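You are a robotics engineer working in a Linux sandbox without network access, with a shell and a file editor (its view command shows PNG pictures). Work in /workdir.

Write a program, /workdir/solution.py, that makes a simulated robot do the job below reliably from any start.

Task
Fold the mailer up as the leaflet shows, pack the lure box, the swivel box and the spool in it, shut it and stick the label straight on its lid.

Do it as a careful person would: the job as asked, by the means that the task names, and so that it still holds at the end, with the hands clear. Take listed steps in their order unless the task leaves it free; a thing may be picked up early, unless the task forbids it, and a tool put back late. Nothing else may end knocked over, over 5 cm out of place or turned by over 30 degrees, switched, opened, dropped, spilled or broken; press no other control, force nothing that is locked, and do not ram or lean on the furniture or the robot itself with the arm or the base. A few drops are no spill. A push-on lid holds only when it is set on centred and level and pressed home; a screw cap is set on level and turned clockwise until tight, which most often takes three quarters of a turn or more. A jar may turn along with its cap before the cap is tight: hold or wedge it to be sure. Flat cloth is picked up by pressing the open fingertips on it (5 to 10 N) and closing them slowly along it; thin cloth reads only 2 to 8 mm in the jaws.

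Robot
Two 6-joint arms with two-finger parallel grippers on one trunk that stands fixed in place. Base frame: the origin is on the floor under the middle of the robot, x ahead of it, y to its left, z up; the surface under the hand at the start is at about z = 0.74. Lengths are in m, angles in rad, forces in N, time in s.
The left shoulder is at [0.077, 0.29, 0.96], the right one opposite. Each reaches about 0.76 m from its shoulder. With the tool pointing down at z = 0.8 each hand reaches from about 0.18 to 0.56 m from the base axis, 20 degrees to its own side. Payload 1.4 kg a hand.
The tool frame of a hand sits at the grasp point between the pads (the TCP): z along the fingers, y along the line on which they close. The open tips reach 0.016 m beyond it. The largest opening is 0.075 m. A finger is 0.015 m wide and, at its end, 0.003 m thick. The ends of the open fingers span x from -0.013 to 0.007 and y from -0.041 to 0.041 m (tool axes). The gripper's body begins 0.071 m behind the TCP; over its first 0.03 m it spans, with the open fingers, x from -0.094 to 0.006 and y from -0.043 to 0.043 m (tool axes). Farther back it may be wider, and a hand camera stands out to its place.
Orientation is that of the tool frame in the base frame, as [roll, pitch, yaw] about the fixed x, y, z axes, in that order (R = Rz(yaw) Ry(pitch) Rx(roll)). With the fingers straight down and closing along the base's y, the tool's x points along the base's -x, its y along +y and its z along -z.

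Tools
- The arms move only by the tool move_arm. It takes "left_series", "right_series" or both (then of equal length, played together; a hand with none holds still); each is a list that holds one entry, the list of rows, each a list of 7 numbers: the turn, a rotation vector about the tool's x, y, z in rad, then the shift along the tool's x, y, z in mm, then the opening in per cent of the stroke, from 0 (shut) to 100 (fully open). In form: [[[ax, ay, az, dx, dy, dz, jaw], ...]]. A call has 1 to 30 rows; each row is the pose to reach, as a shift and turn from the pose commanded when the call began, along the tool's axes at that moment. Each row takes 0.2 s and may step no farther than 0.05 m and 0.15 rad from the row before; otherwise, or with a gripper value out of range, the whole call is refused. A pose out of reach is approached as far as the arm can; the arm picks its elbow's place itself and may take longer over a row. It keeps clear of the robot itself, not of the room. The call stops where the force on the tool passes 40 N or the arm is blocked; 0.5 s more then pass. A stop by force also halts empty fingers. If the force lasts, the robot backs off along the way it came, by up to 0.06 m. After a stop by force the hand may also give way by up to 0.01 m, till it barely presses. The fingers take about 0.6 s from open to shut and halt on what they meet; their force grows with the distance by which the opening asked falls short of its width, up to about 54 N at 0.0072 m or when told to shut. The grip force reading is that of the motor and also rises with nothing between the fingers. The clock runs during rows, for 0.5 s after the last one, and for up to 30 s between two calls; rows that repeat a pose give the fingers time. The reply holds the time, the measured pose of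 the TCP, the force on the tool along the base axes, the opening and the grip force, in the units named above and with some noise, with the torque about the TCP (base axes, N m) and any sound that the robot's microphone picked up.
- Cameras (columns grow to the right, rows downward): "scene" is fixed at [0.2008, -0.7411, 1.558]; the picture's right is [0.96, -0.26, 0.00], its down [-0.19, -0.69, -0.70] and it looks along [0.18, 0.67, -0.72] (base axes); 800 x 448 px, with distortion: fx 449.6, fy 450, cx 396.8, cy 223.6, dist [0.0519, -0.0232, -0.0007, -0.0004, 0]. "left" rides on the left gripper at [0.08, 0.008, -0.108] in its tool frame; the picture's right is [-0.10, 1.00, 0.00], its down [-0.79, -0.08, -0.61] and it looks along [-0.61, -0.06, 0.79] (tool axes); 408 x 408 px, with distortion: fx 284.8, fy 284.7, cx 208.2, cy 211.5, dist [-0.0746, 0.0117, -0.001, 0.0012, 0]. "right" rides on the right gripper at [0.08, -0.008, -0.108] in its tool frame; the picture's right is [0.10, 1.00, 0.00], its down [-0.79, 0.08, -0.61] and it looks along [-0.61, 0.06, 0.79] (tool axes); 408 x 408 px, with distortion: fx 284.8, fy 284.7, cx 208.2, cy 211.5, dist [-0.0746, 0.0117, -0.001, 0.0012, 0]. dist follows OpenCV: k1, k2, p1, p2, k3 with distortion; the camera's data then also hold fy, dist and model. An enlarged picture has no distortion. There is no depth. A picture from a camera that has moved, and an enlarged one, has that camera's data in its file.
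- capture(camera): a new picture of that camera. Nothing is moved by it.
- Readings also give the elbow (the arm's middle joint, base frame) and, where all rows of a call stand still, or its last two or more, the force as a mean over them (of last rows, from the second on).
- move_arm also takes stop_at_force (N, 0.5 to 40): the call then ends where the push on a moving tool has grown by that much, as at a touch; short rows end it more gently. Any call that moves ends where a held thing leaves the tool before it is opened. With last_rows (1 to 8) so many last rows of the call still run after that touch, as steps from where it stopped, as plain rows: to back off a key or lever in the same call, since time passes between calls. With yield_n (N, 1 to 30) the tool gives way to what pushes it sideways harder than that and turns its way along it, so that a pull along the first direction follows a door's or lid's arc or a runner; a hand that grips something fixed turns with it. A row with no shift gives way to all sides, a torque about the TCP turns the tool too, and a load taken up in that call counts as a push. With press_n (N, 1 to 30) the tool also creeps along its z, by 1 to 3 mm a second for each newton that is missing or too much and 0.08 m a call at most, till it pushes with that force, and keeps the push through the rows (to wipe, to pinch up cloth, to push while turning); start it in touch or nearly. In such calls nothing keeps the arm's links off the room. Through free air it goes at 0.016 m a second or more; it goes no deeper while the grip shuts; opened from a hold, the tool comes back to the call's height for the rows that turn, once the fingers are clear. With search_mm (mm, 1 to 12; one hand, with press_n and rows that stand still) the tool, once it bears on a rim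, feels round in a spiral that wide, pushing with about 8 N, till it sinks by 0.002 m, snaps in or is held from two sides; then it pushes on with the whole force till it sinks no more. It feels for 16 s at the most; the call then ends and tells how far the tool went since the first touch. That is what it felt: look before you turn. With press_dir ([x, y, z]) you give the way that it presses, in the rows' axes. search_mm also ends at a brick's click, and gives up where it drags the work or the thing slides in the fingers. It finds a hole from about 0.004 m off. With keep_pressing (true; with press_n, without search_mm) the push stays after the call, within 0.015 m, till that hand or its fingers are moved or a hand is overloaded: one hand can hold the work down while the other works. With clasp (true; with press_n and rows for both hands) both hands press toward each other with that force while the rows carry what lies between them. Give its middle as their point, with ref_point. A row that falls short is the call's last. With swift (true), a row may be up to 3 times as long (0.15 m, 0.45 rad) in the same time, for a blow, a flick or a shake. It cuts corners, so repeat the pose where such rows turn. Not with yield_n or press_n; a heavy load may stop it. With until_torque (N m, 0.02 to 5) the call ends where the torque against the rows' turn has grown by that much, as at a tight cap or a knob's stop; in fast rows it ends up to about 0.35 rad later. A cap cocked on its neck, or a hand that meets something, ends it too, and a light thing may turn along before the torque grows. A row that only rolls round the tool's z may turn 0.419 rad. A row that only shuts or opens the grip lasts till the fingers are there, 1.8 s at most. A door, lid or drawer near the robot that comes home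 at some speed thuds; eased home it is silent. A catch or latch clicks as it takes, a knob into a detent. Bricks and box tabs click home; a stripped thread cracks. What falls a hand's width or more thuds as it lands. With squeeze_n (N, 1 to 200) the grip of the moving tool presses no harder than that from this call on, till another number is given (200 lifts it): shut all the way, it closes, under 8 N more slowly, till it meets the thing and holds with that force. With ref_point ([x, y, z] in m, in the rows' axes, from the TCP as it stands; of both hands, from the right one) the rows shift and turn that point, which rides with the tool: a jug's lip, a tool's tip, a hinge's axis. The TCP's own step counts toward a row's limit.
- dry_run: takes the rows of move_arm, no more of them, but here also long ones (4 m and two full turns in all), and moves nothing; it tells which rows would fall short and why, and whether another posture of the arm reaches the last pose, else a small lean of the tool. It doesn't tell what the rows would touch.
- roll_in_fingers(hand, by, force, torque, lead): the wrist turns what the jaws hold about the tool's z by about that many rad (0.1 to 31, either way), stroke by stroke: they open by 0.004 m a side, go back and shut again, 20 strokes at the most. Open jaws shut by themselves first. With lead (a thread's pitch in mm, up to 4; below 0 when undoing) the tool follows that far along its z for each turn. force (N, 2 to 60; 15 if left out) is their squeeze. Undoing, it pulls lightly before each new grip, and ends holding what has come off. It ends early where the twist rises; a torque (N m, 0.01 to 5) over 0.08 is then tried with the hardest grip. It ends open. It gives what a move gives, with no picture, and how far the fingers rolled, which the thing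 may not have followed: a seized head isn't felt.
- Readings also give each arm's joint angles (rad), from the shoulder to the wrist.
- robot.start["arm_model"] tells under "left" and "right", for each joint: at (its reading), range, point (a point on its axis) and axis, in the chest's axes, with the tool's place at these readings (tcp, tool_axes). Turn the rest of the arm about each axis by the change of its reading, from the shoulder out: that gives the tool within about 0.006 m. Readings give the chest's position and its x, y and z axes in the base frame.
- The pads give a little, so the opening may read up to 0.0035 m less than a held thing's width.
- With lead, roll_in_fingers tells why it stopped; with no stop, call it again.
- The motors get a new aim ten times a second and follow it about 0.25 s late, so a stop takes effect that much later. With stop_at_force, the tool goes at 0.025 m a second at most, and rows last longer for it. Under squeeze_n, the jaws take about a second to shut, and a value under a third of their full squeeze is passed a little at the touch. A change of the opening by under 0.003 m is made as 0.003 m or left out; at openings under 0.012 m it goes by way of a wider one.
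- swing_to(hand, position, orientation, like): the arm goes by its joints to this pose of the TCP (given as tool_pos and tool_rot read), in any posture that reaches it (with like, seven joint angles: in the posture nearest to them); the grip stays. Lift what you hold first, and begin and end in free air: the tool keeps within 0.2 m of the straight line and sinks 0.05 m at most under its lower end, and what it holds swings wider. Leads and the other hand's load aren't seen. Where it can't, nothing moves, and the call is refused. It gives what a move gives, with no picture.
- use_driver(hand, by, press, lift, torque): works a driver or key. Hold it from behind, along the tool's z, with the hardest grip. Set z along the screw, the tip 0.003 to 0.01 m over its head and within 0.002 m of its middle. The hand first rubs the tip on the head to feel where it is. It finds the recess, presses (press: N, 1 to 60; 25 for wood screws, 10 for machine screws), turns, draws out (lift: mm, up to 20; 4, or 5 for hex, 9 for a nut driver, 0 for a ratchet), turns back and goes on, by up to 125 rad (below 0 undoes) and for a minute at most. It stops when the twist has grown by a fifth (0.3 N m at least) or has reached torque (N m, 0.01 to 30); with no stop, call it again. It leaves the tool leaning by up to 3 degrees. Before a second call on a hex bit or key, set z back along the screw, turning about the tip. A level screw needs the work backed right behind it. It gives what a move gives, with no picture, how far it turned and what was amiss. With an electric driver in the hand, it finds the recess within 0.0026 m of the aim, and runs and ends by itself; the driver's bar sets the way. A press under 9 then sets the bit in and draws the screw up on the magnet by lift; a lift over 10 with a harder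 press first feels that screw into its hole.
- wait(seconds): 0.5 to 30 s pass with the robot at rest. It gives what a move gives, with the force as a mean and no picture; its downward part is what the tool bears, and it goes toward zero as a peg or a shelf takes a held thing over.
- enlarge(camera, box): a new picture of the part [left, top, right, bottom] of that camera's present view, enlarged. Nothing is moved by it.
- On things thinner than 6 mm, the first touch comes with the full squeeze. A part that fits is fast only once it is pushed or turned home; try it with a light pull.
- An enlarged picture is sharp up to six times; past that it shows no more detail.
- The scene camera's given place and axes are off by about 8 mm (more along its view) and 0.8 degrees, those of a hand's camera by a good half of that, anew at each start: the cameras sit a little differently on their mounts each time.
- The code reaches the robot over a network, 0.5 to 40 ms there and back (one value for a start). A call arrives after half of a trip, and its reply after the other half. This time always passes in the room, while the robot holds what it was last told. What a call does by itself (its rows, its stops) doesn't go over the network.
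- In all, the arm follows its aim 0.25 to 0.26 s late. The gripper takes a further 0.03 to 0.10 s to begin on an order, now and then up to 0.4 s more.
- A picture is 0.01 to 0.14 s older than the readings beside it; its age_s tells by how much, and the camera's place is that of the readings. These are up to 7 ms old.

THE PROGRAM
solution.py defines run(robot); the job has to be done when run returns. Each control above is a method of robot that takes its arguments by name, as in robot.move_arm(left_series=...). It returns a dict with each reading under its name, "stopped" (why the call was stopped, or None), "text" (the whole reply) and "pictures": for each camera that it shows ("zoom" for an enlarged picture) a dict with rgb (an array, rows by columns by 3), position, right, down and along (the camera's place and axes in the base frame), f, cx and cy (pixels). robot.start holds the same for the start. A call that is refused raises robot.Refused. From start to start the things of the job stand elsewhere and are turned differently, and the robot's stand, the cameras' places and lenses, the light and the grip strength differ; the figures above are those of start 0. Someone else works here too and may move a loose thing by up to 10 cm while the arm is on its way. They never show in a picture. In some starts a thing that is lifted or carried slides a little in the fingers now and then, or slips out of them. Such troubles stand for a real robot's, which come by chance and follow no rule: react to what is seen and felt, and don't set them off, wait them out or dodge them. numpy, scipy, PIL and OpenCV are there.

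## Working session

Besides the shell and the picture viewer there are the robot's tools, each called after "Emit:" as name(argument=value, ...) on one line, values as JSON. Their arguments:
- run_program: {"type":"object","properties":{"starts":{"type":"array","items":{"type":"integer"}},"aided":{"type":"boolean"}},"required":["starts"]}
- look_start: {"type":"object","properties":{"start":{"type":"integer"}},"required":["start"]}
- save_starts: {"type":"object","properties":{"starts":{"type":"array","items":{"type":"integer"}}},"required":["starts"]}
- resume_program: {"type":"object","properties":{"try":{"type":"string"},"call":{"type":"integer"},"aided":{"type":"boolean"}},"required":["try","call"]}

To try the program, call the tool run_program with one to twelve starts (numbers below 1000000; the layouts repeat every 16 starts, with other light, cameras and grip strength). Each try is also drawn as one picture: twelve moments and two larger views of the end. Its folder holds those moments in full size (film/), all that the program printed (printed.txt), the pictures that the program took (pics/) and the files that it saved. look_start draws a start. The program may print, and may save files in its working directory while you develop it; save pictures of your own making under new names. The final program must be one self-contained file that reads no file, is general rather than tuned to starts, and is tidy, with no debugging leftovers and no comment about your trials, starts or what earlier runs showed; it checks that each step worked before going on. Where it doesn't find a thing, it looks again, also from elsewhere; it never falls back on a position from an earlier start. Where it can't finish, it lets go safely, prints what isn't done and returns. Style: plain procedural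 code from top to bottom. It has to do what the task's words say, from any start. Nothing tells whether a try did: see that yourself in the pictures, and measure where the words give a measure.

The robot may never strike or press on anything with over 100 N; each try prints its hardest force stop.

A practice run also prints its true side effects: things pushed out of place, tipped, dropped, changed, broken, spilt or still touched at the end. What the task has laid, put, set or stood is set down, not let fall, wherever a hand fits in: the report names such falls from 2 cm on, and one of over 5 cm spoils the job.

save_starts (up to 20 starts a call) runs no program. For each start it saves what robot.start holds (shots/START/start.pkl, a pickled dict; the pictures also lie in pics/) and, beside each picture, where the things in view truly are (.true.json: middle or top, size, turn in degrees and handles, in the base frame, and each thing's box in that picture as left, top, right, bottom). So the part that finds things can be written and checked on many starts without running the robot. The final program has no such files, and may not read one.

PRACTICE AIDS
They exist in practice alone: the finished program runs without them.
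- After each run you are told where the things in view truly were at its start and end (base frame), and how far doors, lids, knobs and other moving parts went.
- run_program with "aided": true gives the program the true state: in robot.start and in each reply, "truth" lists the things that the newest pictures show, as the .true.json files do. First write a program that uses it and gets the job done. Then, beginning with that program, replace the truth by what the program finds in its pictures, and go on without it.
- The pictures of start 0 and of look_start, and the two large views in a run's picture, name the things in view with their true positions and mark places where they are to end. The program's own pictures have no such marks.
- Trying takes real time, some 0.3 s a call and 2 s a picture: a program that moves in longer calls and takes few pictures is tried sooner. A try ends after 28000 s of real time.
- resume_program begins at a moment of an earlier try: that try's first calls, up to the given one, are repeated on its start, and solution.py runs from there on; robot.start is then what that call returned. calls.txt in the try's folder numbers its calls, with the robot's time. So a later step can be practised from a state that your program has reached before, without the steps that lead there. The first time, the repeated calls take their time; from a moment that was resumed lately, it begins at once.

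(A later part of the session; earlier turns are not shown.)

```bash
cd /workdir; ls; ls src dev; wc -l src/*.py dev/dbg.py dev/chk.py; cat src/10_arm.py
```

```text
dev
pics
runs
shots
solution.py
src
start0
v
dev:
base0.py
chk.py
dbg.py
e1.py
e10.py
e11.py
e12.py
e13.py
e14.py
e15.py
e16.py
e17.py
e18.py
e19.py
e2.py
e20.py
e21.py
e22.py
e23.py
e24.py
e25.py
e26.py
e27.py
e3.py
e4.py
e5.py
e6.py
e7.py
e8.py
e9.py
fit2.py
fit3.py
fit4.py
fit5.py
fit6.py
fit7.py
fitarm.py
kin.py
lg.py
mk.sh
mock.py
mont.py
old_60_fold.py
opt1.py
p2.pkl
probe1.pkl
top16.py
vis0.py
w1.py

src:
10_arm.py
20_cam.py
30_blank.py
40_model.py
50_moves.py
60_fold.py
70_shut.py
  271 src/10_arm.py
   92 src/20_cam.py
  142 src/30_blank.py
   21 src/40_model.py
  112 src/50_moves.py
  182 src/60_fold.py
   78 src/70_shut.py
   84 dev/dbg.py
   96 dev/chk.py
 1078 total
import numpy as np
import cv2
from scipy.optimize import least_squares
from scipy.spatial.transform import Rotation as Rot

TABLE = 0.74
HANDS = ('left', 'right')
SIDE = {'left': 1, 'right': -1}
OTHER = {'left': 'right', 'right': 'left'}
UP = np.array([0, 0, 1.0])

S = {}      # what the program knows so far: readings, calibration, places


class Failed(Exception):
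    """A step did not work and cannot be put right."""


# ---------------------------------------------------------------- poses

def unit(v):
    return np.asarray(v, float) / np.linalg.norm(v)


def turn(axis, angle):
    """Rotation matrix about x, y or z (0, 1, 2); angle in rad."""
    c, s = np.cos(angle), np.sin(angle)
    i, j = (axis + 1) % 3, (axis + 2) % 3
    R = np.eye(3)
    R[i, i], R[i, j], R[j, i], R[j, j] = c, -s, s, c
    return R


def frame(p=(0, 0, 0), R=np.eye(3)):
    T = np.eye(4)
    T[:3, :3], T[:3, 3] = R, p
    return T


def small(v):
    """The pose of a rotation vector followed by a shift."""
    return frame(v[3:6], cv2.Rodrigues(np.array(v[:3], float))[0])


def flat(x, y, yaw, z=TABLE):
    return frame([x, y, z], turn(2, yaw))


def inv(T):
    return frame(-T[:3, :3].T @ T[:3, 3], T[:3, :3].T)


def put(T, X):
    return np.asarray(X) @ T[:3, :3].T + T[:3, 3]


def shifted(T, d):
    return frame(T[:3, 3] + d, T[:3, :3])


def rotvec(R):
    return Rot.from_matrix(R[:3, :3]).as_rotvec()


def yaw_of(T):
    return np.arctan2(T[1, 0], T[0, 0])


def wrap(a, period=2 * np.pi):
    return (a + period / 2) % period - period / 2


# ---------------------------------------------------------------- arms
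# A hand's pose is that of its fingertips' middle, with the tool's axes.

TO_TIP = frame([0, 0, 0.016])
WRIST_TO_TIP = np.array([0.044, 0, 0.1823])
TOOL_AT_ZERO = np.array([[0, 0, 1.0], [0, 1, 0], [-1, 0, 0]])
LIMITS = np.array([[-2.5, 2.5], [-1.536, 2.059], [0.45, 3.054], [-1.536, 1.536], [0.035, 3.107], [-2.059, 2.059]])
PLAY = np.radians(0.1)
STIFFNESS = np.array([80, 80, 80, 12, 12, 12.0])     # N m per rad
# The corners of the open gripper and of its camera.
HULL = np.array([[x, s * y, z] for s in (-1, 1) for x, y, z in [
    (0.006, 0.041, 0), (-0.006, 0.041, 0), (0.008, 0.06, -0.086), (-0.097, 0.06, -0.076),
    (-0.1, 0.045, -0.126), (0.1, 0.025, -0.116), (0.1, 0.025, -0.146)]])


def forward(h, q):
    s = SIDE[h]
    R = turn(2, -s * q[0])
    p = np.array([0.06, 0.3 * s, 0.96]) + R @ [0.02, 0, 0]
    for angle, link in ((q[1], [0, 0, 0.264]), (q[2] - np.pi / 2, [0.245, 0, 0.06]), (q[3], [0.074, 0, 0])):
        R = R @ turn(1, angle)
        p = p + R @ link
    R = R @ turn(2, s * (q[4] - np.pi / 2)) @ turn(0, -s * q[5]) @ TOOL_AT_ZERO
    return frame(p + R @ WRIST_TO_TIP, R)


def joints_for(h, T):
    """The joint angles for a pose; beyond its reach the elbow comes out stretched."""
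    s = SIDE[h]
    w = T[:3, 3] - T[:3, :3] @ WRIST_TO_TIP - [0.06, 0.3 * s, 0.96]
    swing = np.arctan2(w[1], w[0])
    M = turn(2, -swing) @ T[:3, :3] @ TOOL_AT_ZERO.T
    pitch = wrap(np.arctan2(-M[2, 0], M[0, 0]) - np.pi / 2) + np.pi / 2
    x, z = np.hypot(w[0], w[1]) - 0.02 - 0.074 * np.cos(pitch), w[2] + 0.074 * np.sin(pitch)
    upper, fore = 0.264, np.hypot(0.245, 0.06)
    bend = np.arccos(np.clip((x * x + z * z - upper ** 2 - fore ** 2) / (2 * upper * fore), -1, 1))
    shoulder = np.arctan2(x, z) - np.arctan2(fore * np.sin(bend), upper + fore * np.cos(bend))
    elbow = bend + np.arctan2(0.06, 0.245)
    return np.array([-s * swing, shoulder, elbow, pitch - shoulder - elbow + np.pi / 2,
                     np.pi / 2 + s * np.arcsin(np.clip(M[1, 0], -1, 1)), -s * np.arctan2(-M[1, 2], M[1, 1])])


def room(h, T):
    """How far (rad) the tightest joint is from its end at this pose."""
    q = joints_for(h, T) - S['offset'][h]
    return min((q - LIMITS[:, 0]).min(), (LIMITS[:, 1] - q).min())


def read_pose(h):
    r = S['reply']
    return frame(r[h + '_tool_pos'], Rot.from_euler('xyz', r[h + '_tool_rot']).as_matrix()) @ TO_TIP


def hand(h):
    """Where the hand truly is, by its calibrated readings."""
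    return forward(h, joints_for(h, read_pose(h)) + S['offset'][h] - PLAY * S['way'][h])


def note(reply):
    for h in HANDS:
        moved = np.delete(np.array(reply[h + '_joint angles']) - S['reply'][h + '_joint angles'], 2)
        S['way'][h] = np.clip(S['way'][h] + moved / 0.004, -1, 1)
    S['reply'] = reply


def trailing(q, sense):
    """How far the joints' friction holds them behind their orders when they turn in these senses."""
    pitch = q[1] + q[2] + q[3] - np.pi / 2
    load = 8.85 * np.sin(q[1]) + 4.82 + 0.87 * np.cos(pitch)
    friction = [0.41, 0.38 + 0.1 * load, 0.89, 0.63 + 0.66 * abs(np.cos(pitch) * np.sin(q[4])),
                0.72 + 0.455 * abs(np.sin(pitch) * np.cos(q[4])), 0.65]
    return np.radians(sense * friction - [0, 0.02 * load, 0.12, 0.08, 0.06, 0])


def sag(h, q, force):
    """How far the joints give when the fingertips push with this force."""
    tip = forward(h, q)[:3, 3]
    return np.array([(forward(h, q + 1e-4 * e)[:3, 3] - tip) @ force for e in np.eye(6)]) / 1e-4 / STIFFNESS


def orders_for(h, poses, push):
    """The joint orders that take the hand through the poses. The push is one to end with, or one for each pose."""
    if push.ndim == 1:
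        push = np.linspace(S['push'][h], push, len(poses) + 1)[1:]
    orders, last, give = [], joints_for(h, S['aim'][h]), sag(h, joints_for(h, S['aim'][h]), S['push'][h])
    for k, T in enumerate(poses):
        q, force = joints_for(h, T), push[min(k, len(push) - 1)]
        before, give = give, sag(h, q, force) if force.any() else np.zeros(6)
        S['sense'][h] = np.clip(S['sense'][h] + (q - last + give - before) / 0.002, -1, 1)
        orders.append(q - S['offset'][h] + trailing(q, S['sense'][h]) + give + S['trim'][h])
        last = q
    S['aim'][h], S['push'][h] = poses[-1], push[-1]
    return orders


def rows_needed(h, a, b):
    poses = [forward(h, a + (b - a) * k / 4) @ inv(TO_TIP) for k in range(5)]
    steps = [inv(A) @ B for A, B in zip(poses, poses[1:])]
    return int(4 * max(max(np.linalg.norm(D[:3, 3]) / 0.04, np.linalg.norm(rotvec(D)) / 0.135) for D in steps)) + 1


def play(paths, jaw=None, push=None, **options):
    """Run the hands through their lists of poses, a pose a row. False if that was cut short.
    A hand's opening (per cent) and push are one for all poses or one for each."""
    count = max(len(p) for p in paths.values())
    jaws = {h: (np.ravel((jaw or {}).get(h, S['jaw'][h])).tolist()) for h in paths}
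    S['jaw'].update({h: j[-1] for h, j in jaws.items()})
    orders = {h: [S['order'][h]] + orders_for(h, (list(p) + [p[-1]] * count)[:count],
                                              np.array((push or {}).get(h, S['push'][h]), float))
              for h, p in paths.items()}
    rows = []
    for k in range(count):
        n = max(rows_needed(h, *q[k:k + 2]) for h, q in orders.items())
        rows += [{h: (q[k] + (q[k + 1] - q[k]) * i / n, jaws[h][min(k, len(jaws[h]) - 1)]) for h, q in orders.items()}
                 for i in range(1, n + 1)]
    for first in range(0, len(rows), 30):
        series = {}
        for h in paths:
            start = TO_TIP @ inv(forward(h, S['order'][h]))
            steps = [(start @ forward(h, row[h][0]) @ inv(TO_TIP), row[h][1]) for row in rows[first:first + 30]]
            series[h + '_series'] = [[[*map(float, rotvec(D)), *map(float, 1000 * D[:3, 3]), float(opening)]
                                      for D, opening in steps]]
            S['order'][h] = rows[first:first + 30][-1][h][0]
        note(S['robot'].move_arm(**series, **options))
        if S['reply']['stopped'] or 'out of reach' in S['reply']['text']:
            for h in paths:
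                sync(h)
            return False
    return True


def sync(h):
    """Make the hand's order, and our record of it, the place where it is."""
    T = read_pose(h) @ inv(TO_TIP)
    try:
        note(S['robot'].swing_to(hand=h, position=T[:3, 3].tolist(),
                                 orientation=Rot.from_matrix(T[:3, :3]).as_euler('xyz').tolist()))
    except S['robot'].Refused:
        pass
    S['order'][h], S['aim'][h] = joints_for(h, T @ TO_TIP), hand(h)
    S['sense'][h], S['trim'][h], S['push'][h] = np.zeros(6), np.zeros(6), np.zeros(3)


def line(A, B, step=0.02, swing=0.09):
    """Poses on the straight way from A (left out) to B."""
    v, d = rotvec(inv(A) @ B), B[:3, 3] - A[:3, 3]
    n = int(max(1, np.ceil(np.linalg.norm(d) / step), np.ceil(np.linalg.norm(v) / swing)))
    return [frame(A[:3, 3] + d * k / n, A[:3, :3] @ cv2.Rodrigues(v * k / n)[0]) for k in range(1, n + 1)]


def lines(A, stops, step=0.02, swing=0.09):
    return [T for a, b in zip([A] + list(stops), stops) for T in line(a, b, step, swing)]


def arc(h, A, B):
    """Poses on the way from A (left out) to B along which the joints turn evenly."""
    a, b = joints_for(h, A), joints_for(h, B)
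    coarse = [forward(h, a + (b - a) * k / 8) for k in range(9)]
    n = 8 * max(max(np.linalg.norm(P[:3, 3] - Q[:3, 3]) / 0.024, np.linalg.norm(rotvec(inv(P) @ Q)) / 0.11)
                for P, Q in zip(coarse, coarse[1:]))
    n = int(max(n, np.abs(b - a).max() / 0.11)) + 1
    return [forward(h, a + (b - a) * k / n) for k in range(1, n + 1)]


def move(h, *stops, step=0.02, jaw=None, push=None, rest=0, **options):
    """Move one hand in straight lines through the stops."""
    path = lines(S['aim'][h], stops, step)
    return play({h: path + path[-1:] * rest}, None if jaw is None else {h: jaw},
                None if push is None else {h: push}, **options)


def grip(h, jaw, **options):
    """Set the opening (per cent) and return the width that is reached."""
    play({h: [S['aim'][h]] * 5}, {h: jaw}, **options)
    return S['reply'][h + '_grip_width']


def begin(robot):
    S.update(robot=robot, reply=robot.start)
    for key in ('offset', 'way', 'sense', 'trim'):
        S[key] = {h: np.zeros(6) for h in HANDS}
    S['push'] = {h: np.zeros(3) for h in HANDS}
    S['aim'] = {h: read_pose(h) for h in HANDS}
    S['order'] = {h: joints_for(h, read_pose(h)) for h in HANDS}
    S['jaw'] = {h: 100 for h in HANDS}
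    S['mount'] = {h: MOUNT[h] for h in HANDS}
    S['scene'] = np.eye(4)


def pointing(p, heading, lean, roll=0):
    """A hand at p, leaning its fingers by `lean` degrees from straight down toward `heading`.
    At roll 0 the fingers' straight edges and the camera are on the side it leans away from."""
    heading, lean, roll = np.radians([heading, lean, roll])
    return frame(p, turn(2, heading) @ turn(1, -lean) @ turn(2, roll) @ np.diag([-1.0, 1, -1]))


def parked(h):
    return pointing([0.27, 0.44 * SIDE[h], 0.93], 34 * SIDE[h], 0)
```

```bash
cd /workdir; cat src/20_cam.py src/30_blank.py src/40_model.py
```

```text
# ---------------------------------------------------------------- cameras

def nominal_mount(s):
    along = unit([-0.6086, -0.0602 * s, 0.7912])
    right = unit(np.cross([-0.7875, -0.0775 * s, -0.6114], along))
    return frame([0.08, 0.0078 * s, -0.1238], np.c_[right, np.cross(along, right), along])


MOUNT = {h: nominal_mount(SIDE[h]) for h in HANDS}
TIP_MARKS = np.array([[0.0064, -0.039, -0.0032], [0.0064, 0.039, -0.0032]])     # open fingertips, as pictured


def place_camera(pic):
    """Give the picture its camera's calibrated pose."""
    h = pic['camera']
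    if h == 'scene':
        pic['T'] = pic['given'] @ S['scene']
    else:
        pic['hand'] = forward(h, pic['q'] + S['offset'][h])
        pic['T'] = pic['hand'] @ S['mount'][h]
    return pic


def picture(camera, box=None):
    if box is None:
        pic = S['robot'].capture(camera=camera)['pictures'][camera]
    else:
        pic = S['robot'].enlarge(camera=camera, box=[int(b) for b in box])['pictures']['zoom']
    axes = Rot.from_matrix(np.c_[pic['right'], pic['down'], pic['along']]).as_matrix()
    pic = dict(pic, camera=camera, given=frame(pic['position'], axes))
    if camera != 'scene':
        pic['q'] = joints_for(camera, pic['given'] @ inv(MOUNT[camera])) - PLAY * S['way'][camera]
    return place_camera(pic)


def project(pic, X, T=None):
    T = pic['T'] if T is None else T
    d = (np.asarray(X) - T[:3, 3]) @ T[:3, :3]
    depth = np.maximum(d[..., 2], 1e-3)
    x, y = d[..., 0] / depth, d[..., 1] / depth
    if 'dist' in pic:
        k1, k2, p1, p2 = pic['dist'][:4]
        r2 = np.minimum(x * x + y * y, 1.5)
        f = 1 + k1 * r2 + k2 * r2 * r2
        x, y = x * f + 2 * p1 * x * y + p2 * (r2 + 2 * x * x), y * f + p1 * (r2 + 2 * y * y) + 2 * p2 * x * y
    return np.stack([pic['cx'] + pic['f'] * x, pic['cy'] + pic.get('fy', pic['f']) * y], -1)


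def in_view(pic, uv, border=3):
    rows, cols = pic['rgb'].shape[:2]
    return (uv.min(-1) > border) & (uv[..., 0] < cols - 1 - border) & (uv[..., 1] < rows - 1 - border)


def sample(image, uv):
    uv = np.clip(uv, -9, 9999).astype(np.float32)
    if uv.ndim == 2:
        return sample(image, uv[None])[0]
    return cv2.remap(image, uv[..., 0], uv[..., 1], cv2.INTER_LINEAR, borderMode=cv2.BORDER_REPLICATE)


def find_steps(image, uv, normal, reach):
    """Along each normal, where the image drops most: the places and the drops."""
    s = np.arange(-reach - 1, reach + 1.1, 0.5)
    profile = sample(image, uv[:, None] + s[None, :, None] * normal[:, None])
    drop = profile[:, :-2] - profile[:, 2:]
    i, k = np.arange(len(uv)), drop[:, 1:-1].argmax(1) + 1
    a, b, c = drop[i, k - 1], drop[i, k], drop[i, k + 1]
    d = s[k + 1] + np.clip(0.25 * (a - c) / np.minimum(a - 2 * b + c, -1e-3), -0.5, 0.5)
    return uv + d[:, None] * normal, np.where((b >= a) & (b >= c), b, 0)


def normals(pic, X, along, outward, T=None):
    """Pixels of edge points and the unit normals there, pointing outward."""
    uv = project(pic, X, T)
    t = project(pic, X + 0.001 * along, T) - uv
    n = np.c_[t[:, 1], -t[:, 0]] / (np.linalg.norm(t, axis=1)[:, None] + 1e-9)
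    return uv, n * np.where(np.sum(n * (project(pic, X + 0.001 * outward, T) - uv), 1) < 0, -1, 1)[:, None]


def edge_points(polygon, step, trim=0.002):
    """Points along an anticlockwise polygon at z = 0, with the edges' directions and outward normals."""
    P, D = [], []
    for a, b in zip(polygon, np.roll(polygon, -1, 0)):
        length = np.linalg.norm(b - a)
        if length > 2 * trim + 0.001:
            n = max(1, int((length - 2 * trim) / step))
            P += [a + (b - a) * (trim + (k + 0.5) / n * (length - 2 * trim)) / length for k in range(n)]
            D += [(b - a) / length] * n
    P, D = np.pad(P, ((0, 0), (0, 1))), np.pad(D, ((0, 0), (0, 1)))
    return P, D, np.cross(D, UP)


# ---------------------------------------------------------------- the flat blank, and calibration on it
# The mailer's frame: origin on the table under the middle of its floor, x to its right, y toward its lid.

CARD = 0.003
HALF_OUTLINE = [
    (0, -109.6), (5.5, -111), (9.6, -115), (11.1, -120.5), (90.3, -120.5), (90.3, -118.7), (108.6, -117.3),
    (133.2, -102.5), (133.2, -55), (129.3, -51), (100, -49), (166.9, -49), (166.9, -44.7), (244.2, -41.7),
    (244.2, -10.5), (247, -8), (247, 8), (244.2, 10.5), (244.2, 41.7), (166.9, 44.7), (166.9, 49), (100, 49),
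    (129.3, 51), (133.2, 55), (133.2, 102.5), (108.6, 117.3), (90.3, 118.7), (92.1, 124.6), (102.9, 127.8),
    (113.9, 133.3), (123.4, 139.9), (138.2, 153.7), (146, 163), (146, 183.5), (82.6, 206.3), (82.6, 213.3),
    (77.4, 213.3), (77.4, 258.5), (76.2, 265.3), (72, 272.7), (64, 278.4), (55.7, 280)]
OUTLINE = np.array(HALF_OUTLINE + [(-x, y) for x, y in HALF_OUTLINE[:0:-1]]) / 1000


def blank_edges():
    P, D, N = edge_points(OUTLINE, 0.006)
    slit = (np.abs(P[:, 0]) < 0.137) & (np.abs(np.abs(P[:, 1]) - 0.05) < 0.004) | (
        np.abs(P[:, 0]) < 0.1) & (np.abs(P[:, 1] - 0.122) < 0.006)
    return P[~slit] + [0, 0, CARD], D[~slit], N[~slit]


BLANK_EDGES = blank_edges()


def tan_of(pic):
    """An image that is high on card and low on the grey table."""
    rgb = pic['rgb'].astype(np.float32)
    return cv2.GaussianBlur(rgb[..., 0] - rgb[..., 2], (0, 0), 0.7)


def fit_blank(pic, M, reaches=(24, 16, 10, 5, 3)):
    """Fit the outline of the blank, guessed at M, in one picture, with the camera free to move.
    Returns the blank's pose as that camera's given pose sees it, and the matched edge points."""
    P, D, N = BLANK_EDGES
    tan, grey = tan_of(pic), pic['rgb'].astype(np.float32).mean(2)
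    C = inv(M) @ pic['T']
    for reach in reaches:
        uv, n = normals(pic, P, D, N, C)
        e, drop = find_steps(tan, uv, n, reach)
        ok = in_view(pic, e) & (drop > 5) & (sample(grey, e + 5 * n) > 0.4 * sample(grey, e - 4 * n))
        if ok.sum() < 50:
            return None
        fit = least_squares(lambda v: np.r_[np.sum((project(pic, P[ok], C @ small(v)) - e[ok]) * n[ok], 1), 20 * v],
                            np.zeros(6), loss='cauchy', f_scale=max(0.4, reach / 8), x_scale=[0.01] * 3 + [0.003] * 3,
                            max_nfev=12)
        C = C @ small(fit.x)
    good = np.flatnonzero(ok)[np.abs(fit.fun[:-6]) < 0.8]
    if len(good) < max(60, 0.7 * ok.sum()):
        return None
    return dict(pic=pic, C=C, P=P[good], e=e[good], n=n[good])


def view_pose(h, target, heading, lean, roll, distance):
    """The hand's pose at which the target shows just above the fingertips."""
    T = pointing([0, 0, 0], heading, lean, roll)
    C = T @ MOUNT[h]
    return shifted(T, target - put(C, distance * unit([0, -0.1, 1])))


def clear_way(h, path, floor):
    hull = np.vstack([put(T, HULL) for T in path])
    return hull[:, 2].min() > floor and hull[:, 0].max() < 0.62 and min(room(h, T) for T in path) > 0.1


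def calibration_views(h, M, count):
    """Views of the blank in arm postures that differ as much as they can."""
    target = put(M, [0, 0.04, 0])
    views = [view_pose(h, target, -SIDE[h] * heading, lean, roll, distance)
             for heading in (-20, 20, 60, 100, 140) for lean in (0, 20, 40) for roll in (-120, -80, -40, 0, 40, 80, 120)
             for distance in (0.29, 0.36)]
    views = [T for T in views if clear_way(h, [T], 0.835) and (T @ MOUNT[h])[2, 2] < -0.6
             and put(T, HULL)[:, 0].min() > 0.2 and SIDE[h] * T[1, 3] > -0.17]
    Q = np.array([joints_for(h, T) for T in views]) * [2, 1.5, 1.5, 1.5, 1.5, 0.6]
    chosen = [int(np.argmin(np.linalg.norm(Q - Q.mean(0), axis=1)))]
    while len(chosen) < min(count, len(views)):
        chosen.append(int(np.argmax(np.linalg.norm(Q[:, None] - Q[chosen], axis=2).min(1))))
    return [views[i] for i in chosen[:1] + sorted(chosen[1:], key=lambda i: Q[i, 5])]


def find_fingertips(pics):
    """The two open fingertips: what stays dark in all of a hand camera's pictures."""
    still = np.percentile([p['rgb'][..., 0] for p in pics], 80, axis=0).astype(np.float32)
    tips = []
    for left in (90, 248):
        patch = cv2.resize(still[140:220, left:left + 80], None, fx=5, fy=5, interpolation=cv2.INTER_CUBIC)
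        dark = (patch < np.percentile(patch, [3, 60]).mean()).astype(np.uint8)
        _, labels, stats, _ = cv2.connectedComponentsWithStats(dark)
        v, u = np.nonzero(labels == 1 + stats[1:, 4].argmax())
        end = v < v.min() + 20
        tips.append([(u[end].mean() - 2) / 5 + left, (v[end].mean() - 2) / 5 + 140])
    return np.array(tips)


def solve_calibration():
    """Joint offsets, camera mounts and the blank's places that best explain all the outline fits."""
    fits, places = S['fits'], S['places']
    aims = {h: joints_for(h, S['aim'][h]) - S['offset'][h] for h in HANDS}
    spread = np.r_[np.tile([0.04] * 6 + [0.008] * 3 + [0.005] * 3, 2), [0.014] * 3 + [0.008, 0.008, 0.015]]

    def unpack(v):
        for k, h in enumerate(HANDS):
            S['offset'][h], S['mount'][h] = v[12 * k:12 * k + 6], MOUNT[h] @ small(v[12 * k + 6:12 * k + 12])
        S['scene'] = small(v[24:30])
        return [flat(*p) for p in v[30:].reshape(-1, 3)]

    def errors(v):
        blanks, out = unpack(v), [v[:30] / spread]
        for f in fits:
            C = inv(blanks[f['place']]) @ place_camera(f['pic'])['T']
            out.append(0.35 * np.sum((project(f['pic'], f['P'][::3], C) - f['e'][::3]) * f['n'][::3], 1))
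        for h, (pic, tips) in S['tips'].items():
            out.append(2 * (project(pic, TIP_MARKS, S['mount'][h]) - tips).ravel())
        return np.concatenate(out)

    fit = least_squares(errors, np.r_[S.get('solved', np.zeros(30)), np.ravel(places)], loss='soft_l1',
                        x_scale=0.01, max_nfev=12)
    S['solved'], S['places'] = fit.x[:30], fit.x[30:].reshape(-1, 3).tolist()
    S['box'] = unpack(fit.x)[-1]
    for h in HANDS:
        S['aim'][h] = forward(h, aims[h] + S['offset'][h])
    return np.median(np.abs(fit.fun)) / 0.35


def calibrate(M):
    S.update(fits=[], tips={}, places=[[M[0, 3], M[1, 3], yaw_of(M)]])
    for h in HANDS:
        pics = []
        for T in calibration_views(h, M, 8):
            path = arc(h, S['aim'][h], T)
            if clear_way(h, path, 0.825) and play({h: path + [T]}):
                pics.append(picture(h))
                fit = fit_blank(pics[-1], M)
                if fit:
                    S['fits'].append(dict(fit, place=0))
        S['tips'][h] = (pics[0], find_fingertips(pics))
        play({h: arc(h, S['aim'][h], parked(h))})
    fit = fit_blank(picture('scene'), M, (12, 8, 4, 2))
    if fit:
        S['fits'].append(dict(fit, place=0))
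    return solve_calibration()



# ---------------------------------------------------------------- the mailer as hinged panels
# Sides are -1 (the mailer's left) and 1. A crease is (parent panel, distance from the origin, outward direction).

CREASES = {'front': ('floor', 0.0475, (0, -1, 0)), 'back': ('floor', 0.0475, (0, 1, 0)),
           'lid': ('back', 0.1205, (0, 1, 0)), 'tuck': ('lid', 0.2124, (0, 1, 0))}
for s in (-1, 1):
    CREASES.update({('front ear', s): ('front', 0.0898, (s, 0, 0)), ('back ear', s): ('back', 0.0898, (s, 0, 0)),
                    ('outer', s): ('floor', 0.0932, (s, 0, 0)), ('top', s): (('outer', s), 0.1664, (s, 0, 0)),
                    ('inner', s): (('top', s), 0.1731, (s, 0, 0)), ('wing', s): ('lid', 0.082, (s, 0, 0))})


def panel(name, angles):
    """The move that takes a panel from the flat blank to its place at these crease angles (degrees)."""
    if name == 'floor':
        return np.eye(4)
    parent, distance, outward = CREASES[name]
    pivot = distance * np.array(outward) + [0, 0, CARD / 2]
    R = cv2.Rodrigues(np.cross(outward, UP) * np.radians(angles.get(name, 0)))[0]
    return panel(parent, angles) @ frame(pivot - R @ pivot, R)
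```

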